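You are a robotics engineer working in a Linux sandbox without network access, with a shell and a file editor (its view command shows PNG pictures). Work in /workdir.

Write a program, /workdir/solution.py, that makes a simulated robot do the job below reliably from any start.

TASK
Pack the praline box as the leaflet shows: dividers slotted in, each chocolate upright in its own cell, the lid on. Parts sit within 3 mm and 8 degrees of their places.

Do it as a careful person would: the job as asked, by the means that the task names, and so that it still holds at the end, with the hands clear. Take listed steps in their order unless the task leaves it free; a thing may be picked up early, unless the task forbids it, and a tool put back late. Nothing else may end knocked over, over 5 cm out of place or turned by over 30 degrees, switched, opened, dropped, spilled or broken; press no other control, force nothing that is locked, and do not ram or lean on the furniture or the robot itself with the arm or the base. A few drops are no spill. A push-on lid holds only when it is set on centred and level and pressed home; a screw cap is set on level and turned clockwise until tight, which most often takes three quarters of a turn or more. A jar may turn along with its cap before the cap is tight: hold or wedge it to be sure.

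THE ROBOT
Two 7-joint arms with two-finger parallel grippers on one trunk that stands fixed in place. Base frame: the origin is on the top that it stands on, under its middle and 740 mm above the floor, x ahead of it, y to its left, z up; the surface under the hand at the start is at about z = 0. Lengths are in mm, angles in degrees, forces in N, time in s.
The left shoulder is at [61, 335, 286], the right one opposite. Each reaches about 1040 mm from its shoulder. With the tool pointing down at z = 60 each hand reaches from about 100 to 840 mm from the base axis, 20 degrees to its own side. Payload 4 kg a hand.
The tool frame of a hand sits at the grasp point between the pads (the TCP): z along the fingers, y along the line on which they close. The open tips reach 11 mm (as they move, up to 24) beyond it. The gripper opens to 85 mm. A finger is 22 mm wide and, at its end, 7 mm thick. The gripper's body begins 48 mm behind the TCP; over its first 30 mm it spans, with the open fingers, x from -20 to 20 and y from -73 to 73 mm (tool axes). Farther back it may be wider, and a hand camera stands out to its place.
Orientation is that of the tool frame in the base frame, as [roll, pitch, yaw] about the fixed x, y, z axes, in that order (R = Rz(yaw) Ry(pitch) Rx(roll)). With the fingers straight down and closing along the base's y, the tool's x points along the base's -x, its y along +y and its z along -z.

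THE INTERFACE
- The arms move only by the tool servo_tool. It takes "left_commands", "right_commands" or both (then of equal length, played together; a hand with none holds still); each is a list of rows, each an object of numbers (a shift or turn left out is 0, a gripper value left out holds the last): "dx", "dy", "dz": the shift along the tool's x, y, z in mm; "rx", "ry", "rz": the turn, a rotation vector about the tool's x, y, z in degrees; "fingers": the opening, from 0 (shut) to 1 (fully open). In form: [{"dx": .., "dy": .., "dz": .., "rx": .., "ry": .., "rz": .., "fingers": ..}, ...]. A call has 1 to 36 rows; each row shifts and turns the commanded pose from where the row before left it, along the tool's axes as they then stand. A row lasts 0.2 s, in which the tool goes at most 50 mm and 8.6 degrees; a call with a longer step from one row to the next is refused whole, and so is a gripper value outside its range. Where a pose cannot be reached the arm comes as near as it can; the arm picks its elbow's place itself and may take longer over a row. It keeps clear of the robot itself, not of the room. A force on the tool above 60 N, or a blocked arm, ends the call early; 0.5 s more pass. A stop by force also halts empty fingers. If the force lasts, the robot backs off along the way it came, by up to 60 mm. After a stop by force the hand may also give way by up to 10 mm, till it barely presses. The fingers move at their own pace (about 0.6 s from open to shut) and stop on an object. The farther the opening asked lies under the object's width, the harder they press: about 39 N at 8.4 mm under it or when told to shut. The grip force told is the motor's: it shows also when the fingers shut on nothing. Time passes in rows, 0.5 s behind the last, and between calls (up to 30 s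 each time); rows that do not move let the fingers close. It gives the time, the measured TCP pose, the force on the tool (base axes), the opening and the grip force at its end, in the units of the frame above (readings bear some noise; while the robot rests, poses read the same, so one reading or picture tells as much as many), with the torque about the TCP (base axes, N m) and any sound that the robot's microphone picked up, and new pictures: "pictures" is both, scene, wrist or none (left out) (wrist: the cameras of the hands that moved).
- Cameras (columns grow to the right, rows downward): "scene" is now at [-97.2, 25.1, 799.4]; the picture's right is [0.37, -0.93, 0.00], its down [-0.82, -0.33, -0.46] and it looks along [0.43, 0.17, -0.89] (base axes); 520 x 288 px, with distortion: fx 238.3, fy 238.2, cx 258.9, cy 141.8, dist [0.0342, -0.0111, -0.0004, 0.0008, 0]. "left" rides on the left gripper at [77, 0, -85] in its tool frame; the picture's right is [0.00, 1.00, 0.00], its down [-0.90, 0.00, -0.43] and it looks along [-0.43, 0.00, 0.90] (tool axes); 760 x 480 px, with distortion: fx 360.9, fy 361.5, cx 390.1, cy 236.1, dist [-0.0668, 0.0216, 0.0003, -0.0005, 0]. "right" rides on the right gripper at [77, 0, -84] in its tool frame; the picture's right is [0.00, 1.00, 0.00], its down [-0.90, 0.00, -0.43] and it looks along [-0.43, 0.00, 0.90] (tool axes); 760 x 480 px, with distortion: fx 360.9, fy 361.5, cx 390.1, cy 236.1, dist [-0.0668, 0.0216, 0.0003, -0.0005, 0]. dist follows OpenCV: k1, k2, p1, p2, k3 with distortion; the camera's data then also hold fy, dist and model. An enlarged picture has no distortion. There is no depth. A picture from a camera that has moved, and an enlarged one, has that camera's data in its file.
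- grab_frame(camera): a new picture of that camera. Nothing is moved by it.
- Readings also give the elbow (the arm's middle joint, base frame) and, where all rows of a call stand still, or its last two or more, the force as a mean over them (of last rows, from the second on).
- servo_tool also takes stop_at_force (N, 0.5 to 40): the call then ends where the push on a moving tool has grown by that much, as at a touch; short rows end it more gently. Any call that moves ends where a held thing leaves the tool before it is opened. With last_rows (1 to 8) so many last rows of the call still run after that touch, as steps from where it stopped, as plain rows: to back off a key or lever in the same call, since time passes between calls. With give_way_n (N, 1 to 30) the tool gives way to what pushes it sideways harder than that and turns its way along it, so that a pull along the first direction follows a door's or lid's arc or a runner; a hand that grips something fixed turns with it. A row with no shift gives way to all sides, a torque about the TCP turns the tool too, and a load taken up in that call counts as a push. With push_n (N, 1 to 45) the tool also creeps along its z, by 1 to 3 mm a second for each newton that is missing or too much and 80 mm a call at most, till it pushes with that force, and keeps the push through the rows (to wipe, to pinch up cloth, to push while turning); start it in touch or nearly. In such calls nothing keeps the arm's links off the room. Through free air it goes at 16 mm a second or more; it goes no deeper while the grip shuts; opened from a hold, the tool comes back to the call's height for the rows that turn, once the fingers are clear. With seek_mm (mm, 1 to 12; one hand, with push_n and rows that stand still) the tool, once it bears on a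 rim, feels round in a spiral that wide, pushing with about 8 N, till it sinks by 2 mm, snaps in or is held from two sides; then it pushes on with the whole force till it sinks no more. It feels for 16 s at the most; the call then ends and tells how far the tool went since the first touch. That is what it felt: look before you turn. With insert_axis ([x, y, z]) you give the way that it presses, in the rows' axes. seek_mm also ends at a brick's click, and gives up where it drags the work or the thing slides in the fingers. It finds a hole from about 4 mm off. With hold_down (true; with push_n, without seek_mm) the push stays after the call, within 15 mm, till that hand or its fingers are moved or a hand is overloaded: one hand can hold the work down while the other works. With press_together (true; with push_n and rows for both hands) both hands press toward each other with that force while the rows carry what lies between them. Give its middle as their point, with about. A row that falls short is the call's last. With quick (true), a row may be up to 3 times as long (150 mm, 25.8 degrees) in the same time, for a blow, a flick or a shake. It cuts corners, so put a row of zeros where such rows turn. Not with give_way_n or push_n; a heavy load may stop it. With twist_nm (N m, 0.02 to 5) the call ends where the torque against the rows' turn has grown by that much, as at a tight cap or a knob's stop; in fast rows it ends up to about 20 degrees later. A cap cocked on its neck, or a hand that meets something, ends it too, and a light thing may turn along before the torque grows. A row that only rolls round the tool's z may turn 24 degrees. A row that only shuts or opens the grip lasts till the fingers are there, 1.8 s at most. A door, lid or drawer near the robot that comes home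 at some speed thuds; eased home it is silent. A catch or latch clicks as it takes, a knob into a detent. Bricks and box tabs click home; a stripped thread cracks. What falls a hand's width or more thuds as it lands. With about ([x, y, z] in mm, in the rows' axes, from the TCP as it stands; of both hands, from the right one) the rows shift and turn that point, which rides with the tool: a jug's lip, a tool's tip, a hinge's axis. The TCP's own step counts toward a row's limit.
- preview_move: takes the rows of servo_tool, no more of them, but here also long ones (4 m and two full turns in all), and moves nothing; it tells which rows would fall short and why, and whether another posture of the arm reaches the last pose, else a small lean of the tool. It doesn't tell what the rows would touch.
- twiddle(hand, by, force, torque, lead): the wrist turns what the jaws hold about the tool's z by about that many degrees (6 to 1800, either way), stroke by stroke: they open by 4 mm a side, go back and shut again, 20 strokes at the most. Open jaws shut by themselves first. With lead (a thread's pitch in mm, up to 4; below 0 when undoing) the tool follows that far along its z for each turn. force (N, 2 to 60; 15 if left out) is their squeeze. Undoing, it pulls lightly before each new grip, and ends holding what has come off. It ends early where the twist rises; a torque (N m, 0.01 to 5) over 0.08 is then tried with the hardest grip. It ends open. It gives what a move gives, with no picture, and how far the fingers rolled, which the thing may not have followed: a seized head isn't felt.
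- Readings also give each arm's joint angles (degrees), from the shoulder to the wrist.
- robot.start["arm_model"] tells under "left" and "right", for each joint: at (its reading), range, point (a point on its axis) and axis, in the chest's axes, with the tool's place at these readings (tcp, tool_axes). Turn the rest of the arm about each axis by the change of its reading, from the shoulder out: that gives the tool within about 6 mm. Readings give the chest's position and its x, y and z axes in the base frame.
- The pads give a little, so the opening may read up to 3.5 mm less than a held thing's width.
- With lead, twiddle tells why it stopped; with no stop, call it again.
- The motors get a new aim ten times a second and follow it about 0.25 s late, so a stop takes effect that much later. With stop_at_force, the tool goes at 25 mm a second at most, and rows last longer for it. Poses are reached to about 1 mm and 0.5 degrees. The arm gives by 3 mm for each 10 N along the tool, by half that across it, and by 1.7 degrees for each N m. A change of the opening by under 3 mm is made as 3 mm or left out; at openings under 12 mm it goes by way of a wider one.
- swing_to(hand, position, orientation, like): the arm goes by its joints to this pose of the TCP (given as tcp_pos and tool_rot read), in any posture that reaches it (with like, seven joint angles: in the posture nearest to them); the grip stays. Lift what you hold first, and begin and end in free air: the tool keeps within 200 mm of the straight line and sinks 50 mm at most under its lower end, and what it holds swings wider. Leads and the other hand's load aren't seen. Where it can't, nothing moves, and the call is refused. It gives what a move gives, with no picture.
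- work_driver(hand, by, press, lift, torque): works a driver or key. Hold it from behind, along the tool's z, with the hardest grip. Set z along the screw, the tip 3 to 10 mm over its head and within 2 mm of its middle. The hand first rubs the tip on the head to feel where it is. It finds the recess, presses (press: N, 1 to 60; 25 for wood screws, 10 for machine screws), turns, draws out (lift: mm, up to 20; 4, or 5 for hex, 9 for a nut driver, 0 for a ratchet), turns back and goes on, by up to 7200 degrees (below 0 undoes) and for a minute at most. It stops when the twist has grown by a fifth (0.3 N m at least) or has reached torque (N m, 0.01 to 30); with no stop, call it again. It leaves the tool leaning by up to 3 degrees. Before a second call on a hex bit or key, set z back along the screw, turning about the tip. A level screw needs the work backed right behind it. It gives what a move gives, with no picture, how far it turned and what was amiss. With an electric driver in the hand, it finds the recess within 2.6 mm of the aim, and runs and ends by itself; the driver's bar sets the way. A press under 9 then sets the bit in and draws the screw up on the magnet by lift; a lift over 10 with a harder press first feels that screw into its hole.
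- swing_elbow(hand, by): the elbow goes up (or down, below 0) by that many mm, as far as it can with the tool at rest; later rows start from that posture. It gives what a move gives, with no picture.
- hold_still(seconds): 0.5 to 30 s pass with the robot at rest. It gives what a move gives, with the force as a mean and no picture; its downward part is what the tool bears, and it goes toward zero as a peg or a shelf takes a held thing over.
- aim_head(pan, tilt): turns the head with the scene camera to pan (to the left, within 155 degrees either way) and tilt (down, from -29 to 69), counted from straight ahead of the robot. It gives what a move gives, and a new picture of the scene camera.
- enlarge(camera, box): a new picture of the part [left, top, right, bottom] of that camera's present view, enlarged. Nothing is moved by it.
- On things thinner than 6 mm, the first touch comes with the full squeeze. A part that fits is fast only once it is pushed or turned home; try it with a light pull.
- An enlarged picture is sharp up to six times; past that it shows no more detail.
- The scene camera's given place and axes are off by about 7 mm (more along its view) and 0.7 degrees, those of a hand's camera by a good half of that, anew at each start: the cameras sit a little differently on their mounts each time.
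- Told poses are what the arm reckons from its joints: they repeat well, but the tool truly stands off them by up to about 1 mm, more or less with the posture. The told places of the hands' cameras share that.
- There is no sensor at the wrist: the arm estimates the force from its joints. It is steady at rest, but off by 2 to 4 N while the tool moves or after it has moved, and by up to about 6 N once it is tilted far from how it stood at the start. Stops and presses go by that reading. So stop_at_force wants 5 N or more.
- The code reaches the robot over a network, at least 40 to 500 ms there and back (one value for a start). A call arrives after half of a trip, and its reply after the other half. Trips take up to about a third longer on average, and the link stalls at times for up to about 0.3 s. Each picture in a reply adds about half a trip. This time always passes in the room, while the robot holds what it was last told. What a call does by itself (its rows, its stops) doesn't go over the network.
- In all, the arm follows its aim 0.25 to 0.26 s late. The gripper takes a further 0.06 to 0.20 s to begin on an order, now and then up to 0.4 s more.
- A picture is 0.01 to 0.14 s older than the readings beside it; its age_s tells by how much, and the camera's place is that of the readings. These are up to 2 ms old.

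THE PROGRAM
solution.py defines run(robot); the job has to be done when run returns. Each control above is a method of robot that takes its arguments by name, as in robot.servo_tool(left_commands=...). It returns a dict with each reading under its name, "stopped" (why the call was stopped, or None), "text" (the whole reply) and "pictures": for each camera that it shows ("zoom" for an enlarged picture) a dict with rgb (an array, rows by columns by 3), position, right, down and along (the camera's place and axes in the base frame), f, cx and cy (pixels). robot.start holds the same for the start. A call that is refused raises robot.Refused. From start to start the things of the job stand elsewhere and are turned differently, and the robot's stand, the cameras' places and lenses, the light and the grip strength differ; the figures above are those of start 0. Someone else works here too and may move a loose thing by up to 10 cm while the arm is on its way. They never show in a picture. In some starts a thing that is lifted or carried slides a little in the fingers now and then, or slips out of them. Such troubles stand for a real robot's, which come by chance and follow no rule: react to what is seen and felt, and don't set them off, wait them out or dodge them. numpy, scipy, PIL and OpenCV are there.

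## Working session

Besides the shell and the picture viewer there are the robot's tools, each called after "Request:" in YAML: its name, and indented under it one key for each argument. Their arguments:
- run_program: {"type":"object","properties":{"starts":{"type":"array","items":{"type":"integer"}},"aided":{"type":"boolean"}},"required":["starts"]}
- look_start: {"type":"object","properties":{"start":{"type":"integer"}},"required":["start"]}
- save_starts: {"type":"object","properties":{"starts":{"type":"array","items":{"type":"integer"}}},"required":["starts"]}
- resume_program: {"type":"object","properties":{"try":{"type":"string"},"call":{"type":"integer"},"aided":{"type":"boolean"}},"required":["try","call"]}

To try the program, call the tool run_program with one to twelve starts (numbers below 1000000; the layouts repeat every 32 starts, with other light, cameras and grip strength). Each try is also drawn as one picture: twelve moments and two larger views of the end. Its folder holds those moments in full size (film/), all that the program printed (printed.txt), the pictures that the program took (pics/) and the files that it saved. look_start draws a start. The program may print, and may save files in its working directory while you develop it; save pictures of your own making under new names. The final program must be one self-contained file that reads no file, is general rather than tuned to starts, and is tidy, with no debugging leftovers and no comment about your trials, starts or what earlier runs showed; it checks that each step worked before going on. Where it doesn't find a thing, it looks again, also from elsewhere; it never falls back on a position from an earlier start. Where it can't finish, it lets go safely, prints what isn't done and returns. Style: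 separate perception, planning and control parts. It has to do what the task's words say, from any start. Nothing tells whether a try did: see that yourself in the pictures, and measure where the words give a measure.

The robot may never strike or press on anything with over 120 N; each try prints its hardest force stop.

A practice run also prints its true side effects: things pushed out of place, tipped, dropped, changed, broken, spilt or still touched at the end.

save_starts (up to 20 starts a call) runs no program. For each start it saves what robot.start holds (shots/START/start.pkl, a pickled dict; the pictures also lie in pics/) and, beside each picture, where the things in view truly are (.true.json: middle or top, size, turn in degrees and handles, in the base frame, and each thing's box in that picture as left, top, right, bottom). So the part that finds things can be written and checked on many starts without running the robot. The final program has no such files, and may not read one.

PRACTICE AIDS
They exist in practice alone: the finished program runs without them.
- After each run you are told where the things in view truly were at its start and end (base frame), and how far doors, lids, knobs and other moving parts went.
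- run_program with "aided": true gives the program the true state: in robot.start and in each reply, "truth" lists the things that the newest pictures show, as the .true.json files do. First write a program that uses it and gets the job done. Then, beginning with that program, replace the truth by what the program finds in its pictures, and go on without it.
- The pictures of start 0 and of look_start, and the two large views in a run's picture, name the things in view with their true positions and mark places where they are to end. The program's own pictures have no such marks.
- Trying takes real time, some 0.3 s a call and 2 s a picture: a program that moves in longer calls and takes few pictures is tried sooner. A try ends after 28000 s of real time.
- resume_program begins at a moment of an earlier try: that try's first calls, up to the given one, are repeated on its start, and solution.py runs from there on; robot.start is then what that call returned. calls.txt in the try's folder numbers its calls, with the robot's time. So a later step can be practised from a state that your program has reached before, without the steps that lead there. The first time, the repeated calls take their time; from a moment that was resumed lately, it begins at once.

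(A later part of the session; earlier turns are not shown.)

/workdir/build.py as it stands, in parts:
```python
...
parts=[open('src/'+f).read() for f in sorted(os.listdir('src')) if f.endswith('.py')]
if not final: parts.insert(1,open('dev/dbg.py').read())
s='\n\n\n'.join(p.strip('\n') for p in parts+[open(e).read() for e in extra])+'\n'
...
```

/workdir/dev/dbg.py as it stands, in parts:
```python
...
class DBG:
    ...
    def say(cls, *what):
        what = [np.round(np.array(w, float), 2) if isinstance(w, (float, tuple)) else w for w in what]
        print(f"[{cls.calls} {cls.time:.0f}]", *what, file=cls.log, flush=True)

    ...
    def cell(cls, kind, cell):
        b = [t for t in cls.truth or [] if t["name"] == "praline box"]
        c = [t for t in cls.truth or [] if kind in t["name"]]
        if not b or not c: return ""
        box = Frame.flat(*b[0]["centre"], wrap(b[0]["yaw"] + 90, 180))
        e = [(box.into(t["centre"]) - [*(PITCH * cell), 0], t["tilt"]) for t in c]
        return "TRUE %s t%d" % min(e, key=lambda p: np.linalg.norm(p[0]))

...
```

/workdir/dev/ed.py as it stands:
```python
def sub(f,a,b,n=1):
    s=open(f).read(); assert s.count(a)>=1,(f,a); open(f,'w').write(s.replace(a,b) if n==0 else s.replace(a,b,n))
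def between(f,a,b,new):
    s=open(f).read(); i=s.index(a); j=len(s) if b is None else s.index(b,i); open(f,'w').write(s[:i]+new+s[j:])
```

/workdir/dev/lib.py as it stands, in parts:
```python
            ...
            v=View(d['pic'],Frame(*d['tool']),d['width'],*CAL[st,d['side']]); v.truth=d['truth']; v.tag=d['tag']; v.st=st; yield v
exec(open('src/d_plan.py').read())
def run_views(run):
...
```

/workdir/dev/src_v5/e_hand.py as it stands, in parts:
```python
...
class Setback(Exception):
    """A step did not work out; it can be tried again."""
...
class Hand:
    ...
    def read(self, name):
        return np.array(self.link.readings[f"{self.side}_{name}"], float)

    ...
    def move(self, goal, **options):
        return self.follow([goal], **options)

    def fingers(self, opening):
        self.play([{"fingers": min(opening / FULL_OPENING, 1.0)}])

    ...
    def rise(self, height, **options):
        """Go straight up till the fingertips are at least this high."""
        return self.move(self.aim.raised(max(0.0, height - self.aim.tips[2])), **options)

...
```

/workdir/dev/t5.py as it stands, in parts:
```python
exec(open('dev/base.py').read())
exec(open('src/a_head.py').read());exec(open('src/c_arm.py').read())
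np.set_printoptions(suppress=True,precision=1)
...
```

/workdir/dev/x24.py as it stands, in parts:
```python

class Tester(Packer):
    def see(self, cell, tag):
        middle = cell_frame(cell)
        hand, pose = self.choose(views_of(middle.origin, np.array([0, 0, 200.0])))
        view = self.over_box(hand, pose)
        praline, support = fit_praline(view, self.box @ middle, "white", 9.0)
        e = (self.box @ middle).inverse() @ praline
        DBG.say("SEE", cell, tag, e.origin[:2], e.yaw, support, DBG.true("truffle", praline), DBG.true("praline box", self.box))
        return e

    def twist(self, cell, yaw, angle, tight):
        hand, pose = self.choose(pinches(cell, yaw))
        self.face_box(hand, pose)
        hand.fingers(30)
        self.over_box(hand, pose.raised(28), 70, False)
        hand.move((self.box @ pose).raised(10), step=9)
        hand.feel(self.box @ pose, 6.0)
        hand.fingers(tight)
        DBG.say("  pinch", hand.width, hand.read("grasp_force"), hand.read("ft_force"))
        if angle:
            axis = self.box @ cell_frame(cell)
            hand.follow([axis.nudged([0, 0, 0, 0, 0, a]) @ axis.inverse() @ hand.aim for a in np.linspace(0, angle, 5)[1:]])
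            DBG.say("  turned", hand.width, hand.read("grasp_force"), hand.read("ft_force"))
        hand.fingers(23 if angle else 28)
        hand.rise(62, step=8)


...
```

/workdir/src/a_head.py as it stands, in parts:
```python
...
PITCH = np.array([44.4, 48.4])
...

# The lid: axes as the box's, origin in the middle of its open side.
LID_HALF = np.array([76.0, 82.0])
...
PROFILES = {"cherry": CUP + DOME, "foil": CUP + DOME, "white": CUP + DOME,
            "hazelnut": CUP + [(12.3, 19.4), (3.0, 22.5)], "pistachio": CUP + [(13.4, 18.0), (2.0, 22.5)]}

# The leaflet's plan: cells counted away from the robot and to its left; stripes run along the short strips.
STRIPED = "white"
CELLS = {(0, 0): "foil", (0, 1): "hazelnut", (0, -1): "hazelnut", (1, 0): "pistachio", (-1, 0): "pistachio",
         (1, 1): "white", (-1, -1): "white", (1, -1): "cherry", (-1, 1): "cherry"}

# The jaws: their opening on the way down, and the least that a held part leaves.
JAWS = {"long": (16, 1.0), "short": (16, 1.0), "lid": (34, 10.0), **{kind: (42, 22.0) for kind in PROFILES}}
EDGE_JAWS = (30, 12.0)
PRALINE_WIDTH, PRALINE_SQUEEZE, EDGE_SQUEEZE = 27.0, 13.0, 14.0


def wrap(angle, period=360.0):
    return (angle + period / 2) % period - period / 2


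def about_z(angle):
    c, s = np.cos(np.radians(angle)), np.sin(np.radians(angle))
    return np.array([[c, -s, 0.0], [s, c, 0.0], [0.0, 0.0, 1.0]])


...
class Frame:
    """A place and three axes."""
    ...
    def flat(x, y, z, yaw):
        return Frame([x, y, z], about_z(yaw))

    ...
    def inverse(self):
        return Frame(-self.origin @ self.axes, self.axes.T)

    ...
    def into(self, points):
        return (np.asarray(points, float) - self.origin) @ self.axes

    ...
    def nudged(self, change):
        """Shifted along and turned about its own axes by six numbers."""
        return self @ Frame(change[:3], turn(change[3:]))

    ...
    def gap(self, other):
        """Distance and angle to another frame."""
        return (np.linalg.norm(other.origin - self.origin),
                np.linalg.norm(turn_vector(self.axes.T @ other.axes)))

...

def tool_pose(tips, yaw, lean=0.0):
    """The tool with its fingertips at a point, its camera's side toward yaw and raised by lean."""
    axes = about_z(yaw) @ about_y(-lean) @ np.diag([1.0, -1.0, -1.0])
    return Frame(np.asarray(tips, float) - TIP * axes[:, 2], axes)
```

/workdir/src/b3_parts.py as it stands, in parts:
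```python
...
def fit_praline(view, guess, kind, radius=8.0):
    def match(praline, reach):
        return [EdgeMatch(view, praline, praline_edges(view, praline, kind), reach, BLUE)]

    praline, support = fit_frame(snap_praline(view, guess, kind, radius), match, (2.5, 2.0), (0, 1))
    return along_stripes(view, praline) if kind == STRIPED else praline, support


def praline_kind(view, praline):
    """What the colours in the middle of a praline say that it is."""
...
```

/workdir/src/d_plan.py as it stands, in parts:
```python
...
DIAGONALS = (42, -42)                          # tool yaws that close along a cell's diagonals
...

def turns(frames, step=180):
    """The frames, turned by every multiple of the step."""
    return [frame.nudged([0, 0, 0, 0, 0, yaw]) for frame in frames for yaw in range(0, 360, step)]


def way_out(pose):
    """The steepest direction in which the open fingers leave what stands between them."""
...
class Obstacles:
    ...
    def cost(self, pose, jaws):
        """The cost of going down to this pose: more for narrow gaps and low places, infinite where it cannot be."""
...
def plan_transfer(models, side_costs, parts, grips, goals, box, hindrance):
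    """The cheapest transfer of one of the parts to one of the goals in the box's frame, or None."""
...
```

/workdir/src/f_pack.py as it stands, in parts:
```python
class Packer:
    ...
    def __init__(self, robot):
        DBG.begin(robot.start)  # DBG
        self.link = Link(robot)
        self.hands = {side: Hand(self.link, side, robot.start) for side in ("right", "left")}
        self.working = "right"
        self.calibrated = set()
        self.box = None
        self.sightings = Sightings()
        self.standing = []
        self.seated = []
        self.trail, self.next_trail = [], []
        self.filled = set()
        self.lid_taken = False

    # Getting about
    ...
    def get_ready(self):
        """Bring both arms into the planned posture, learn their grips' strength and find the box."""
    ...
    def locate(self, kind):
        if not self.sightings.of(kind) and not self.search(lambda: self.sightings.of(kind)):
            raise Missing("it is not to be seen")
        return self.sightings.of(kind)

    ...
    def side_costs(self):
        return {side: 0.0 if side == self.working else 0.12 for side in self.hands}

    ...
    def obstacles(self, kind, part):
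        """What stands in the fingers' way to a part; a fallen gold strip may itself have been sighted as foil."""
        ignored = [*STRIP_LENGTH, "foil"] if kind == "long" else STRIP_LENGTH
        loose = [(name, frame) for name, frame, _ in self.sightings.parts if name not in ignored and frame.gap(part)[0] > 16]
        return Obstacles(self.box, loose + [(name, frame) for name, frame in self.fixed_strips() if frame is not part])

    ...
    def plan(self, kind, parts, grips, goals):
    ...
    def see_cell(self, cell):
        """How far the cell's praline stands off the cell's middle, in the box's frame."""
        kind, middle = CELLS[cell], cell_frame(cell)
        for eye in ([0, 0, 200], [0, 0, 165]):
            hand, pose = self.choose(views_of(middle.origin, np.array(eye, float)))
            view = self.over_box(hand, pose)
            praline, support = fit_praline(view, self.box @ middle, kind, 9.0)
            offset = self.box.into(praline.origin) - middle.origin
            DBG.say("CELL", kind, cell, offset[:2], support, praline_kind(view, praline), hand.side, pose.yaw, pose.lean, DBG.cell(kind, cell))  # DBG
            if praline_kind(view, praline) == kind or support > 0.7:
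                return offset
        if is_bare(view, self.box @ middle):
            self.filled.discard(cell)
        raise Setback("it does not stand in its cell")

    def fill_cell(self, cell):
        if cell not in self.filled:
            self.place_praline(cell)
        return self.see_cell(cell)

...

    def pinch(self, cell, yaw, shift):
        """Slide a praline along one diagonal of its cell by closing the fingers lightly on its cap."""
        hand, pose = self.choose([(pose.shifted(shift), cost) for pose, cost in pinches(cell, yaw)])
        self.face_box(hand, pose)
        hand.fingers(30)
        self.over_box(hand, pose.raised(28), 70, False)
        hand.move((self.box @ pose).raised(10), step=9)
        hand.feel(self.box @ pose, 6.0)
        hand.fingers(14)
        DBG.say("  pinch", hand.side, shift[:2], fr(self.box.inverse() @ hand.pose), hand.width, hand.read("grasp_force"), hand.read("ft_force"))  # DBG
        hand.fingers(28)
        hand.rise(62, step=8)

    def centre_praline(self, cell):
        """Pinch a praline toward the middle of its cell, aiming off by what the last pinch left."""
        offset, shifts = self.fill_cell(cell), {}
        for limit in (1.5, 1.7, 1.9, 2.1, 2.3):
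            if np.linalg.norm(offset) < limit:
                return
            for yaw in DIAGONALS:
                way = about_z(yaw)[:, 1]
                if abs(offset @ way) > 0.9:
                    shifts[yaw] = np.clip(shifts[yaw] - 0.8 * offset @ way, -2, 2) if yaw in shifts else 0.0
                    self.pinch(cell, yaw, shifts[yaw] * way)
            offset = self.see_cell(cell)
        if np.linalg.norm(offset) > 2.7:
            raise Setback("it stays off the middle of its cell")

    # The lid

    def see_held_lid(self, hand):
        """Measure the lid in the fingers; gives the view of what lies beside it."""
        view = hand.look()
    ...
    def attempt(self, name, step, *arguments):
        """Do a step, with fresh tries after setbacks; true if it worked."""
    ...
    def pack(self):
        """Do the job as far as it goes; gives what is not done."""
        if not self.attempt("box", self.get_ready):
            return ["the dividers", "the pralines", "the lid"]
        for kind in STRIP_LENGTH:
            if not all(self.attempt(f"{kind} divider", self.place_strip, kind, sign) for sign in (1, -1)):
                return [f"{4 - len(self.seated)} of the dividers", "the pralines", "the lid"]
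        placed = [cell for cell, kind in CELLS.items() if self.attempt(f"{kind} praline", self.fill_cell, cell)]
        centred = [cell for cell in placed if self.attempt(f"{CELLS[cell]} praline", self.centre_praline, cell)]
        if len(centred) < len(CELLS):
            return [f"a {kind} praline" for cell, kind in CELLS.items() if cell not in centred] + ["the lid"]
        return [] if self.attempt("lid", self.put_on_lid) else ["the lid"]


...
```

Request:
run_program:
  starts: [160,169,182]
  aided: true

```text
start 160: the program ran to its end; ended at 420 s after 242 calls; force stops 0; side effects: none; picture: runs/053_start160/film.png
truly, at the start (base frame, mm): short divider strip middle [251.0, 539.0, 22.0], turned -93.0 degrees; short divider strip middle [284.0, 537.0, 22.0], turned -93.0 degrees; ribboned lid middle [387.0, 532.0, 38.0], turned -93.0 degrees; cherry bonbon middle [219.0, -45.0, 16.0], turned -83.0 degrees; pistachio praline middle [237.0, -203.0, 16.0], turned -43.0 degrees; white truffle middle [228.0, -124.0, 16.0], turned -3.0 degrees; hazelnut praline middle [308.0, -115.0, 16.0], turned 37.0 degrees; foil bonbon middle [317.0, -194.0, 16.0], turned 77.0 degrees; hazelnut praline middle [298.0, -35.0, 16.0], turned 117.0 degrees; white truffle middle [159.0, -132.0, 16.0], turned 157.0 degrees; pistachio praline middle [168.0, -212.0, 16.0], turned -163.0 degrees; cherry bonbon middle [149.0, -53.0, 16.0], turned -123.0 degrees; divider board middle [318.0, 535.0, 10.0], turned -93.0 degrees; praline leaflet middle [584.0, 141.0, 133.0], turned -87.0 degrees; praline tray middle [248.0, -122.0, 6.0], turned -83.0 degrees; praline box middle [325.0, 185.0, 34.0], turned -90.0 degrees
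truly, at the end (base frame, mm): ribboned lid middle [387.0, 532.0, 38.0], turned -93.0 degrees; cherry bonbon middle [219.0, -45.0, 16.0], turned -83.0 degrees; pistachio praline middle [237.0, -203.0, 16.0], turned -43.0 degrees; white truffle middle [369.0, 233.0, 34.0], turned -73.0 degrees; hazelnut praline middle [308.0, -115.0, 16.0], turned 37.0 degrees; foil bonbon middle [317.0, -194.0, 16.0], turned 77.0 degrees; hazelnut praline middle [298.0, -35.0, 16.0], turned 117.0 degrees; white truffle middle [282.0, 133.0, 34.0], turned 76.0 degrees; pistachio praline middle [168.0, -212.0, 16.0], turned -163.0 degrees; cherry bonbon middle [149.0, -53.0, 16.0], turned -123.0 degrees; praline box middle [326.0, 185.0, 34.0], turned -90.0 degrees; packing jig middle [325.0, 185.0, 13.0], turned -90.0 degrees; praline tray middle [248.0, -122.0, 6.0], turned -83.0 degrees; praline leaflet middle [584.0, 141.0, 133.0], turned -87.0 degrees

start 169: the program ran to its end; ended at 471 s after 259 calls; force stops 0; side effects: none; picture: runs/053_start169/film.png
truly, at the start (base frame, mm): long divider strip middle [206.0, 61.0, 22.0], turned -84.0 degrees; long divider strip middle [238.0, 65.0, 22.0], turned -84.0 degrees; short divider strip middle [271.0, 68.0, 22.0], turned -84.0 degrees; short divider strip middle [304.0, 72.0, 22.0], turned -84.0 degrees; ribboned lid middle [406.0, 83.0, 38.0], turned -84.0 degrees; cherry bonbon middle [240.0, -475.0, 16.0], turned -83.0 degrees; pistachio praline middle [260.0, -634.0, 16.0], turned -43.0 degrees; white truffle middle [250.0, -555.0, 16.0], turned -3.0 degrees; hazelnut praline middle [329.0, -544.0, 16.0], turned 37.0 degrees; foil bonbon middle [340.0, -624.0, 16.0], turned 77.0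 degrees; hazelnut praline middle [319.0, -465.0, 16.0], turned 117.0 degrees; white truffle middle [180.0, -564.0, 16.0], turned 157.0 degrees; pistachio praline middle [191.0, -643.0, 16.0], turned -163.0 degrees; cherry bonbon middle [170.0, -484.0, 16.0], turned -123.0 degrees; praline leaflet middle [622.0, -214.0, 133.0], turned -88.0 degrees; praline tray middle [270.0, -552.0, 6.0], turned -83.0 degrees
truly, at the end (base frame, mm): long divider strip middle [206.0, 61.0, 22.0], turned -84.0 degrees; long divider strip middle [238.0, 65.0, 22.0], turned -84.0 degrees; short divider strip middle [271.0, 68.0, 22.0], turned -84.0 degrees; short divider strip middle [304.0, 72.0, 22.0], turned -84.0 degrees; ribboned lid middle [406.0, 83.0, 38.0], turned -84.0 degrees; cherry bonbon middle [240.0, -475.0, 16.0], turned -83.0 degrees; pistachio praline middle [260.0, -634.0, 16.0], turned -43.0 degrees; white truffle middle [370.0, -165.0, 34.0], turned 81.0 degrees; hazelnut praline middle [329.0, -544.0, 16.0], turned 37.0 degrees; foil bonbon middle [340.0, -624.0, 16.0], turned 77.0 degrees; hazelnut praline middle [319.0, -465.0, 16.0], turned 117.0 degrees; white truffle middle [282.0, -264.0, 34.0], turned -99.0 degrees; pistachio praline middle [191.0, -643.0, 16.0], turned -163.0 degrees; cherry bonbon middle [170.0, -484.0, 16.0], turned -123.0 degrees; praline box middle [326.0, -215.0, 34.0], turned -90.0 degrees; packing jig middle [325.0, -215.0, 13.0], turned -90.0 degrees

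start 182: the program ran to its end; ended at 491 s after 280 calls; force stops 0; side effects: none; picture: runs/053_start182/film.png
truly, at the start (base frame, mm): long divider strip middle [195.0, 281.0, 22.0], turned -84.0 degrees; long divider strip middle [227.0, 285.0, 22.0], turned -84.0 degrees; short divider strip middle [260.0, 288.0, 22.0], turned -84.0 degrees; short divider strip middle [293.0, 292.0, 22.0], turned -84.0 degrees; ribboned lid middle [395.0, 304.0, 38.0], turned -84.0 degrees; cherry bonbon middle [309.0, -230.0, 16.0], turned -96.0 degrees; pistachio praline middle [293.0, -389.0, 16.0], turned -56.0 degrees; white truffle middle [301.0, -309.0, 16.0], turned -16.0 degrees; hazelnut praline middle [380.0, -317.0, 16.0], turned 24.0 degrees; foil bonbon middle [372.0, -397.0, 16.0], turned 64.0 degrees; hazelnut praline middle [389.0, -238.0, 16.0], turned 104.0 degrees; white truffle middle [231.0, -302.0, 16.0], turned 144.0 degrees; pistachio praline middle [223.0, -381.0, 16.0], turned -176.0 degrees; cherry bonbon middle [240.0, -222.0, 16.0], turned -136.0 degrees; praline leaflet middle [610.0, -59.0, 133.0], turned -92.0 degrees; praline tray middle [321.0, -311.0, 6.0], turned -96.0 degrees
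truly, at the end (base frame, mm): long divider strip middle [195.0, 281.0, 22.0], turned -84.0 degrees; long divider strip middle [227.0, 285.0, 22.0], turned -84.0 degrees; short divider strip middle [260.0, 288.0, 22.0], turned -84.0 degrees; short divider strip middle [293.0, 292.0, 22.0], turned -84.0 degrees; ribboned lid middle [395.0, 304.0, 38.0], turned -84.0 degrees; cherry bonbon middle [309.0, -230.0, 16.0], turned -96.0 degrees; pistachio praline middle [293.0, -389.0, 16.0], turned -56.0 degrees; white truffle middle [283.0, -66.0, 34.0], turned -98.0 degrees; hazelnut praline middle [380.0, -317.0, 16.0], turned 24.0 degrees; foil bonbon middle [372.0, -397.0, 16.0], turned 64.0 degrees; hazelnut praline middle [389.0, -238.0, 16.0], turned 104.0 degrees; white truffle middle [371.0, 31.0, 34.0], turned 82.0 degrees; pistachio praline middle [223.0, -381.0, 16.0], turned -176.0 degrees; cherry bonbon middle [240.0, -222.0, 16.0], turned -136.0 degrees; praline box middle [326.0, -16.0, 34.0], turned -90.0 degrees; packing jig middle [325.0, -15.0, 13.0], turned -90.0 degrees
```

```bash
cd /workdir && for d in $(ls -d runs/* | tail -3); do echo == $d; grep -E 'SEE|pinch|turned|FORCE|SETBACK|plan|squeeze' $d/log.txt | cut -c1-150; done
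```

```text
== runs/053_start160
[6 23] squeeze 19.4 19.4
[25 56] plan white right 0.39 [0.   0.   7.96] 88.24 -5.0 0.0
[41 91] SEE [1. 1.] dropped [ 0.59 -1.5 ] 6.96 1.0 TRUE 371 232 34 y-83 t0 TRUE 326 185 34 y-90 t0
[49 102]   pinch 14.9 1.9 [-0.8 -0.2  3.9]
[53 107] SEE [1. 1.] pinch 42 [-0.02  0.  ] 6.54 1.0 TRUE 370 233 34 y-84 t0 TRUE 326 185 34 y-90 t0
[61 119]   pinch 13.9 1.1 [-0.9 -0.8  3.1]
[65 124] SEE [1. 1.] pinch -42 [-0.26  0.24] 3.14 1.0 TRUE 370 234 34 y-87 t0 TRUE 326 185 34 y-90 t0
[73 136]   pinch 13.5 0.8 [1.4 0.3 0.6]
[75 140]   turned 13.5 0.5 [ 1.8 -0.7  0.5]
[79 145] SEE [1. 1.] twist 42 -10 [0.61 0.59] -3.56 1.0 TRUE 371 234 34 y-93 t0 TRUE 326 185 34 y-90 t0
[87 157]   pinch 13.5 3.1 [ 0.7 -0.7  2.8]
[89 160]   turned 13.2 1.3 [ 0.9 -0.5  2.9]
[94 166] SEE [1. 1.] twist -42 10 [-0.49 -0.19] 7.26 1.0 TRUE 370 233 34 y-83 t0 TRUE 326 185 34 y-90 t0
[102 178]   pinch 14.5 0.6 [0.3 0.3 2.2]
[104 182]   turned 14.5 0.5 [-0.6 -0.7  3.3]
[109 188] SEE [1. 1.] twist 42 -25 [-0.28  0.04] 2.26 1.0 TRUE 370 234 34 y-88 t0 TRUE 326 185 34 y-90 t0
[117 201]   pinch 13.2 1.6 [ 0.  -1.   2.8]
[119 204]   turned 12.9 1.0 [-0.1  0.   3.6]
[124 210] SEE [1. 1.] twist -42 25 [-1.09 -0.03] 17.34 1.0 TRUE 369 234 34 y-73 t0 TRUE 326 185 34 y-90 t0
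[143 251] plan white left 0.34 [0.   0.   7.96] 67.24 -5.0 0.0
[158 284] SEE [-1. -1.] dropped [1.19 2.01] 5.08 0.9 TRUE 282 139 34 y95 t0 TRUE 326 185 34 y-90 t0
[166 296]   pinch 13.9 0.3 [1.6 2.  2.4]
[170 302] SEE [-1. -1.] pinch 42 [1.82 1.04] 3.13 0.98 TRUE 283 138 34 y93 t0 TRUE 326 185 34 y-90 t0
[178 316]   pinch 15.2 2.3 [ 0.9 -0.6  4.1]
[182 324] SEE [-1. -1.] pinch -42 [1.32 0.11] 2.78 1.0 TRUE 283 137 34 y93 t0 TRUE 326 185 34 y-90 t0
[190 335]   pinch 13.9 2.9 [ 2.2 -1.8  3.8]
[192 338]   turned 13.5 1.8 [ 1.9 -0.5  5.2]
[197 346] SEE [-1. -1.] twist 42 -10 [0.95 0.58] -8.09 0.98 TRUE 282 137 34 y82 t0 TRUE 326 185 34 y-90 t0
[205 359]   pinch 15.5 2.5 [0.6 0.7 2.6]
[207 363]   turned 14.9 1.3 [1.2 1.  4.6]
[212 371] SEE [-1. -1.] twist -42 10 [ 0.99 -0.55] 0.59 0.96 TRUE 282 136 34 y91 t0 TRUE 326 185 34 y-90 t0
[221 384]   pinch 15.5 5.2 [3.5 2.1 4.6]
[223 388]   turned 13.5 1.5 [3.8 1.5 6.5]
[228 395] SEE [-1. -1.] twist 42 -25 [0.68 0.18] -22.07 0.9 TRUE 282 137 34 y68 t0 TRUE 326 185 34 y-90 t0
[236 410]   pinch 14.5 0.0 [ 2.7 -0.6  1.8]
[238 413]   turned 14.5 0.0 [ 3.1 -1.7  0.4]
[242 419] SEE [-1. -1.] twist -42 25 [ 1.13 -3.6 ] -14.6 0.98 TRUE 282 133 34 y76 t0 TRUE 326 185 34 y-90 t0
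== runs/053_start169
[6 20] squeeze 29.0 26.5
[34 66] plan white right 0.34 [0.   0.   7.96] -92.29 -5.0 0.0
[54 110] SEE [1. 1.] dropped [ 1.77 -1.58] -7.63 1.0 TRUE 372 -168 34 y83 t0 TRUE 326 -215 34 y-90 t0
[63 124]   pinch 14.9 0.6 [ 1.6 -1.2  5.7]
[67 131] SEE [1. 1.] pinch 42 [0.11 0.55] -6.27 1.0 TRUE 371 -166 34 y84 t0 TRUE 326 -215 34 y-90 t0
[76 144]   pinch 13.2 2.2 [-0.5  0.1  4.8]
[80 150] SEE [1. 1.] pinch -42 [ 0.03 -0.11] -4.85 1.0 TRUE 370 -166 34 y85 t0 TRUE 326 -215 34 y-90 t0
[88 163]   pinch 14.3 1.8 [-0.1  0.7  4.2]
[90 166]   turned 14.3 0.7 [ 0.  -0.4  4.8]
[95 174] SEE [1. 1.] twist 42 -10 [-0.12  0.6 ] -9.93 1.0 TRUE 370 -166 34 y81 t0 TRUE 326 -215 34 y-90 t0
[104 187]   pinch 14.9 1.7 [0.1 0.  3. ]
[106 190]   turned 14.9 1.3 [0.3 0.8 4.1]
[111 198] SEE [1. 1.] twist -42 10 [0.36 1.  ] -7.24 1.0 TRUE 371 -165 34 y83 t0 TRUE 326 -215 34 y-90 t0
[119 210]   pinch 13.2 3.6 [0.4 1.1 4.8]
[121 214]   turned 12.7 1.1 [ 0.2 -0.3  6.8]
[126 222] SEE [1. 1.] twist 42 -25 [0.55 1.36] -18.78 1.0 TRUE 371 -165 34 y72 t0 TRUE 326 -215 34 y-90 t0
[135 236]   pinch 13.5 1.0 [0.6 0.5 4.3]
[137 240]   turned 13.5 1.0 [-0.4  1.   4.4]
[142 247] SEE [1. 1.] twist -42 25 [-0.03  0.8 ] -9.16 1.0 TRUE 370 -165 34 y81 t0 TRUE 326 -215 34 y-90 t0
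[142 247] plan white right 0.48 [0.   0.   9.85] -107.33 -15.0 0.0
[157 278] SEE [-1. -1.] dropped [-4.37  5.66] -3.73 0.73 TRUE 277 -257 34 y-94 t0 TRUE 326 -215 34 y-90 t0
[181 324]   pinch 12.7 1.2 [ 1.6 -2.4  4.5]
[185 334] SEE [-1. -1.] pinch 42 [ 1.03 -0.47] -3.21 0.92 TRUE 282 -263 34 y-93 t0 TRUE 326 -215 34 y-90 t0
[194 350]   pinch 14.0 0.2 [ 0.8 -1.5  4.4]
[198 357] SEE [-1. -1.] pinch -42 [ 0.68 -1.19] 0.45 0.92 TRUE 282 -264 34 y-89 t0 TRUE 326 -215 34 y-90 t0
[207 375]   pinch 14.3 0.8 [ 0.  -1.8  3.8]
[209 378]   turned 14.0 0.2 [-0.3 -1.7  4.5]
[214 389] SEE [-1. -1.] twist 42 -10 [-0.19 -1.08] -7.24 0.85 TRUE 281 -264 34 y-97 t0 TRUE 326 -215 34 y-90 t0
[223 404]   pinch 14.3 0.5 [ 1.8 -0.5  3.8]
[225 408]   turned 14.3 0.2 [0.6 0.4 4. ]
[230 416] SEE [-1. -1.] twist -42 10 [ 0.58 -0.72] -3.0 0.88 TRUE 282 -264 34 y-93 t0 TRUE 326 -215 34 y-90 t0
[239 434]   pinch 14.3 0.3 [ 2.2 -0.5  3.8]
[241 437]   turned 14.3 1.1 [ 1.  -0.6  4.8]
[246 447] SEE [-1. -1.] twist 42 -25 [ 0.24 -0.91] -14.99 0.85 TRUE 281 -264 34 y-105 t0 TRUE 326 -215 34 y-90 t0
[254 460]   pinch 15.1 1.4 [ 1.1 -0.9  4.3]
[255 463]   turned 12.7 0.6 [ 1.9 -0.7  0.9]
[259 470] SEE [-1. -1.] twist -42 25 [ 0.51 -1.34] -8.95 0.88 TRUE 282 -264 34 y-99 t0 TRUE 326 -215 34 y-90 t0
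== runs/053_start182
[6 23] squeeze 26.3 25.6
[65 136] plan white left 0.28 [0. 0. 7.] -106.66 0.0 0.0
[81 166] SEE [1. 1.] dropped [-0.81  0.62] -5.24 1.0 TRUE 281 -64 34 y-95 t0 TRUE 325 -15 34 y-90 t0
[89 176]   pinch 14.4 0.2 [-1.1 -0.8  2.4]
[93 181] SEE [1. 1.] pinch 42 [-1.05  1.1 ] -3.68 1.0 TRUE 282 -65 34 y-93 t0 TRUE 325 -15 34 y-90 t0
[101 194]   pinch 13.2 3.5 [ 1.4 -1.9  2.5]
[105 202] SEE [1. 1.] pinch -42 [-1.47  1.48] -1.39 1.0 TRUE 282 -65 34 y-91 t0 TRUE 325 -15 34 y-90 t0
[114 214]   pinch 14.1 0.4 [1.  0.1 3.2]
[116 217]   turned 14.4 0.8 [1.1 0.3 3.7]
[121 223] SEE [1. 1.] twist 42 -10 [-1.46  1.28] -8.26 1.0 TRUE 282 -65 34 y-98 t0 TRUE 325 -15 34 y-90 t0
[130 237]   pinch 13.5 4.0 [0.1 1.3 4.9]
[132 239]   turned 12.9 0.4 [1.3 0.3 4.4]
[137 249] SEE [1. 1.] twist -42 10 [-1.77  1.49] -1.63 1.0 TRUE 283 -65 34 y-91 t0 TRUE 325 -15 34 y-90 t0
[145 258]   pinch 13.5 3.3 [ 0.8 -0.7  3.7]
[146 260]   turned 12.9 1.2 [-0.9  0.3  0.1]
[150 265] SEE [1. 1.] twist 42 -25 [-1.93  1.26] -17.91 1.0 TRUE 283 -65 34 y-107 t0 TRUE 325 -15 34 y-90 t0
[158 276]   pinch 14.4 1.4 [0.  1.  4.9]
[160 279]   turned 14.1 0.9 [1.1 0.8 3.8]
[165 287] SEE [1. 1.] twist -42 25 [-1.86  1.91] -7.65 1.0 TRUE 283 -66 34 y-97 t0 TRUE 325 -16 34 y-90 t0
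[169 294] plan white left 3.0 [0. 0. 7.] 0.58 0.0 0.0
[175 311] plan white left 0.27 [0. 0. 7.] -126.15 0.0 0.0
[190 336] SEE [-1. -1.] dropped [-0.78  1.55] -5.06 1.0 TRUE 371 32 34 y85 t0 TRUE 325 -15 34 y-90 t0
[199 352]   pinch 14.4 1.4 [-0.1 -4.   4.6]
[203 361] SEE [-1. -1.] pinch 42 [-0.74  1.58] -3.58 1.0 TRUE 371 32 34 y87 t0 TRUE 325 -15 34 y-90 t0
[212 375]   pinch 12.9 2.3 [-0.3 -0.6  5.3]
[216 382] SEE [-1. -1.] pinch -42 [-1.83  1.45] -0.77 1.0 TRUE 372 32 34 y89 t0 TRUE 326 -15 34 y-90 t0
[225 399]   pinch 12.9 1.5 [-2.3 -1.4  5.2]
[227 402]   turned 12.9 1.5 [ 0.1 -0.5  4.7]
[232 412] SEE [-1. -1.] twist 42 -10 [-1.81  1.09] -7.29 1.0 TRUE 372 32 34 y83 t0 TRUE 326 -15 34 y-90 t0
[242 427]   pinch 13.5 3.9 [0.3 0.2 2.8]
[244 430]   turned 12.9 1.7 [-0.3  0.9  7.3]
[249 438] SEE [-1. -1.] twist -42 10 [-2.26  1.39] -3.23 1.0 TRUE 372 32 34 y87 t0 TRUE 326 -15 34 y-90 t0
[259 455]   pinch 13.2 3.0 [-0.8 -2.   4.4]
[261 458]   turned 13.2 2.2 [-0.6 -1.4  5.5]
[266 468] SEE [-1. -1.] twist 42 -25 [-1.58  0.31] -23.18 1.0 TRUE 372 33 34 y67 t0 TRUE 325 -15 34 y-90 t0
[275 482]   pinch 14.4 3.5 [0.1 1.  2.9]
[276 484]   turned 13.2 0.4 [0.2 1.7 1.4]
[280 491] SEE [-1. -1.] twist -42 25 [-1.12  1.65] -8.35 1.0 TRUE 371 31 34 y82 t0 TRUE 326 -16 34 y-90 t0
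```

```bash
cd /workdir && sed -n '/\[165 287\]/,/\[190 336\]/p' runs/053_start182/log.txt | cut -c1-170; grep -n "def plan(self" -B12 -A10 src/f_pack.py; grep -n "self.plan(" src/*.py dev/x2*.py; grep -n "def refit" -A12 src/b*.py
```

```text
[165 287]   box (0.2 -0.4 0.0 | 0.0 0.0 0.1) 1.0 1.0 TRUE 325 -16 34 y-90 t0
[165 287] SEE [1. 1.] twist -42 25 [-1.86  1.91] -7.65 1.0 TRUE 283 -66 34 y-97 t0 TRUE 325 -16 34 y-90 t0
[169 294] plan white left 3.0 [0. 0. 7.] 0.58 0.0 0.0
[171 300]   box (-0.6 0.1 0.0 | 0.0 0.0 -0.0) 1.0 1.0 TRUE 325 -16 34 y-90 t0
[173 307]   NOT THERE (297.2 -104.8 4.0 | 0.0 0.0 0.6) TRUE 283 -66 34 y-97 t0
[175 311] plan white left 0.27 [0. 0. 7.] -126.15 0.0 0.0
[177 315]   box (0.2 -0.1 0.0 | 0.0 0.0 0.0) 1.0 1.0 TRUE 325 -16 34 y-90 t0
[179 318]   part (232.4 -301.3 4.0 | 0.0 0.0 -125.9) TRUE 231 -302 16 y144 t0
[182 324]   grip 26.1 13.2 (0.7 0.6 29.9 | -179.8 0.0 42.2) [ 0.3 -1.5  0.3]
[183 328] lag left [1.5  0.38] []
[185 329]   box (0.0 -0.1 0.0 | 0.0 0.0 -0.0) 0.92 0.88 TRUE 325 -16 34 y-90 t0
[185 329]   over 26.1 12.7 (370.8 32.5 62.4 | 0.0 0.0 -179.8) TRUE 370 32 74 y90 t0
[186 332]   down (-0.6 0.9 13.1 | -0.0 0.0 -0.1) 26.1 [-0.9  1.2  0.8]
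[190 336]   box (-0.1 -0.3 0.0 | 0.0 0.0 -0.1) 1.0 0.97 TRUE 325 -15 34 y-90 t0
148-        return {side: hand.model for side, hand in self.hands.items()}
149-
150-    def obstacles(self, kind, part):
151-        """What stands in the fingers' way to a part; a fallen gold strip may itself have been sighted as foil."""
152-        ignored = [*STRIP_LENGTH, "foil"] if kind == "long" else STRIP_LENGTH
153-        loose = [(name, frame) for name, frame, _ in self.sightings.parts if name not in ignored and frame.gap(part)[0] > 16]
154-        return Obstacles(self.box, loose + [(name, frame) for name, frame in self.fixed_strips() if frame is not part])
155-
156-    def fixed_strips(self):
157-        """Kind and frame of the strips in the board's grooves and in the box's slots."""
158-        return self.standing + [(kind, self.box @ seat) for kind, seat in self.seated]
159-
160:    def plan(self, kind, parts, grips, goals):
161-        def hindrance(part, pose):
162-            return min(self.obstacles(kind, part).cost(pose, JAWS[kind]), 3.0) if kind in PROFILES else 0.0
163-
164-        transfer = plan_transfer(self.models, self.side_costs(), parts, grips, goals, self.box, hindrance)
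165-        if transfer is None:
166-            raise Setback("no arm reaches it")
167-        return transfer
168-
169-    def ready(self, side):
170-        if side not in self.calibrated:
src/f_pack.py:201:            transfer = self.plan(kind, turns(self.locate(kind), 30 if kind in PROFILES and kind != STRIPED else 180), grips, goals)
src/b4_sight.py:1:def refit(view, guess, kind):
src/b4_sight.py-2-    """A part that stands about where it is guessed, measured from close by; or None."""
src/b4_sight.py-3-    if kind in STRIP_LENGTH:
src/b4_sight.py-4-        return fit_standing_strip(view, guess, kind)
src/b4_sight.py-5-    if kind == "lid":
src/b4_sight.py-6-        lid, support = fit_loose_lid(view, guess)
src/b4_sight.py-7-        return lid if support > 0.6 else None
src/b4_sight.py-8-    praline, support = fit_praline(view, guess, kind, 12.0)
src/b4_sight.py-9-    return praline if support > 0.5 and praline_kind(view, praline) == kind else None
src/b4_sight.py-10-
src/b4_sight.py-11-
src/b4_sight.py-12-class Sightings:
src/b4_sight.py-13-    """The loose parts as last seen: kind, frame and how steeply the camera looked at them."""
```

```bash
cd /workdir && python3 - <<'E'
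exec(open('dev/ed.py').read())
f='src/f_pack.py'
sub(f,'''    def plan(self, kind, parts, grips, goals):
        def hindrance(part, pose):
            return min(self.obstacles(kind, part).cost(pose, JAWS[kind]), 3.0) if kind in PROFILES else 0.0

        transfer = plan_transfer(self.models, self.side_costs(), parts, grips, goals, self.box, hindrance)
''','''    def plan(self, kind, grips, goals):
        """The cheapest transfer of a part of this kind; stripes come to lie askew only where nothing else will do."""
        def hindrance(part, pose):
            if kind not in PROFILES:
                return 0.0
            return min(self.obstacles(kind, part).cost(pose, JAWS[kind]), 3.0) + 0.04 * (kind == STRIPED) * askew[part]

        askew = {part: abs(wrap(part.yaw - seen.yaw, 180)) for seen in self.locate(kind)
                 for part in turns([seen], PRALINE_TURN if kind in PROFILES else 180)}
        transfer = plan_transfer(self.models, self.side_costs(), list(askew), grips, goals, self.box, hindrance)
''')
sub(f,'self.plan(kind, turns(self.locate(kind), 30 if kind in PROFILES and kind != STRIPED else 180), grips, goals)','self.plan(kind, grips, goals)')
sub('src/b4_sight.py','''    praline, support = fit_praline(view, guess, kind, 12.0)
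    return praline if support > 0.5 and praline_kind(view, praline) == kind else None
''','''    praline, support = fit_praline(view, guess, kind, 12.0)
    praline = min(turns([praline], PRALINE_TURN), key=lambda turned: turned.gap(guess)[1])
    return praline if support > 0.5 and praline_kind(view, praline) == kind else None
''')
t='''def turns(frames, step=180):
    """The frames, turned by every multiple of the step."""
    return [frame.nudged([0, 0, 0, 0, 0, yaw]) for frame in frames for yaw in range(0, 360, step)]


'''
sub('src/d_plan.py',t,'')
sub('src/a_head.py','def tool_pose(',t+'def tool_pose(')
sub('src/a_head.py','''PRALINE_WIDTH, PRALINE_SQUEEZE, EDGE_SQUEEZE = 27.0, 13.0, 14.0
''','''PRALINE_WIDTH, PRALINE_SQUEEZE, EDGE_SQUEEZE = 27.0, 13.0, 14.0
PRALINE_TURN = 30     # between the directions from which a praline is taken
''')
sub('src/a_head.py','''# The leaflet's plan: cells counted away from the robot and to its left; stripes run along the short strips.
STRIPED = "white"
''','''# The leaflet's plan: cells counted away from the robot and to its left; stripes run along the short strips.
''')
sub('src/a_head.py','''(1, -1): "cherry", (-1, 1): "cherry"}
''','''(1, -1): "cherry", (-1, 1): "cherry"}
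STRIPED = "white"
''')
# cell measurement
sub(f,'''        """How far the cell's praline stands off the cell's middle, in the box's frame."""''','''        """The frame of the cell's praline in the cell's own."""''')
sub(f,'''            offset = self.box.into(praline.origin) - middle.origin
            DBG.say("CELL", kind, cell, offset[:2], support,''','''            DBG.say("CELL", kind, cell, ((self.box @ middle).inverse() @ praline).origin[:2], ((self.box @ middle).inverse() @ praline).yaw, support,''')
sub(f,'''                return offset
        if is_bare''','''                return (self.box @ middle).inverse() @ praline
        if is_bare''')
sub(f,'''    def pinch(self, cell, yaw, shift):
        """Slide a praline along one diagonal of its cell by closing the fingers lightly on its cap."""''','''    def pinch(self, cell, yaw, shift, twist):
        """Slide a praline along one diagonal of its cell by closing the fingers lightly on its cap, and turn it."""''')
sub(f,'''        hand.fingers(28)
        hand.rise(62, step=8)
''','''        if twist:
            hand.move(Frame(hand.aim.tips, about_z(twist)) @ Frame(-hand.aim.tips) @ hand.aim)
        hand.fingers(23 if twist else 28)
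        hand.rise(62, step=8)
''')
between(f,'    def centre_praline(self, cell):','    # The lid','''    def centre_praline(self, cell):
        """Pinch a praline toward the middle of its cell, aiming off by what the last pinch left; set its stripes."""
        error, shifts = self.fill_cell(cell), {}
        for limit in (1.5, 1.7, 1.9, 2.1, 2.3):
            twist = np.clip(-0.75 * error.yaw, -12, 12) if abs(error.yaw) > 3 + limit else 0.0
            if np.linalg.norm(error.origin) < limit and not twist:
                break
            for yaw in DIAGONALS:
                way = about_z(yaw)[:, 1]
                if abs(error.origin @ way) > 0.9 or twist:
                    shifts[yaw] = np.clip(shifts[yaw] - 0.8 * error.origin @ way, -2, 2) if yaw in shifts else 0.0
                    self.pinch(cell, yaw, shifts[yaw] * way, twist)
            error = self.see_cell(cell)
        if np.linalg.norm(error.origin) > 2.7:
            raise Setback("it stays off the middle of its cell")
        if abs(error.yaw) > 7:
            self.flaws.append(f"the turn of a {CELLS[cell]} praline")

''')
sub(f,'''        self.lid_taken = False
''','''        self.flaws = []
        self.lid_taken = False
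''')
sub(f,'''        if len(centred) < len(CELLS):
            return [f"a {kind} praline" for cell, kind in CELLS.items() if cell not in centred] + ["the lid"]
        return [] if self.attempt("lid", self.put_on_lid) else ["the lid"]
''','''        missing = [f"a {kind} praline" for cell, kind in CELLS.items() if cell not in centred]
        closed = not missing and self.attempt("lid", self.put_on_lid)
        return self.flaws + missing + ([] if closed else ["the lid"])
''')
sub('dev/dbg.py','''        e = [(box.into(t["centre"]) - [*(PITCH * cell), 0], t["tilt"]) for t in c]
        return "TRUE %s t%d" % min(e, key=lambda p: np.linalg.norm(p[0]))''','''        e = [(box.into(t["centre"]) - [*(PITCH * cell), 0], t["tilt"], wrap(t["yaw"] - b[0]["yaw"], 180)) for t in c]
        return "TRUE %s t%d y%d" % min(e, key=lambda p: np.linalg.norm(p[0]))''')
open('dev/x25.py','w').write('''
class Tester(Packer):
    def take(self, kind, grips, goals):
        if self.skew:
            grips = [(Frame.flat(0, 0, 0, self.skew) @ grip, cost) for grip, cost in grips]
            goals = [goal.nudged([0, 0, 0, 0, 0, -self.skew]) for goal in goals]
        return super().take(kind, grips, goals)


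def run(robot):
    p = Tester(robot)
    p.get_ready()
    for cell, p.skew in (((1, 1), 0), ((-1, -1), 30 if robot.start["left_tcp_pos"][0] * 10 % 2 < 1 else -30)):
        p.attempt("white", p.fill_cell, cell)
        p.attempt("white", p.centre_praline, cell)
    print(p.flaws)
''')
E
python3 build.py dev/x25.py && grep -n "def plan(self" -A16 src/f_pack.py
```

```text
2227 lines
161:    def plan(self, kind, grips, goals):
162-        """The cheapest transfer of a part of this kind; stripes come to lie askew only where nothing else will do."""
163-        def hindrance(part, pose):
164-            if kind not in PROFILES:
165-                return 0.0
166-            return min(self.obstacles(kind, part).cost(pose, JAWS[kind]), 3.0) + 0.04 * (kind == STRIPED) * askew[part]
167-
168-        askew = {part: abs(wrap(part.yaw - seen.yaw, 180)) for seen in self.locate(kind)
169-                 for part in turns([seen], PRALINE_TURN if kind in PROFILES else 180)}
170-        transfer = plan_transfer(self.models, self.side_costs(), list(askew), grips, goals, self.box, hindrance)
171-        if transfer is None:
172-            raise Setback("no arm reaches it")
173-        return transfer
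174-
175-    def ready(self, side):
176-        if side not in self.calibrated:
177-            self.calibrate(side)
```

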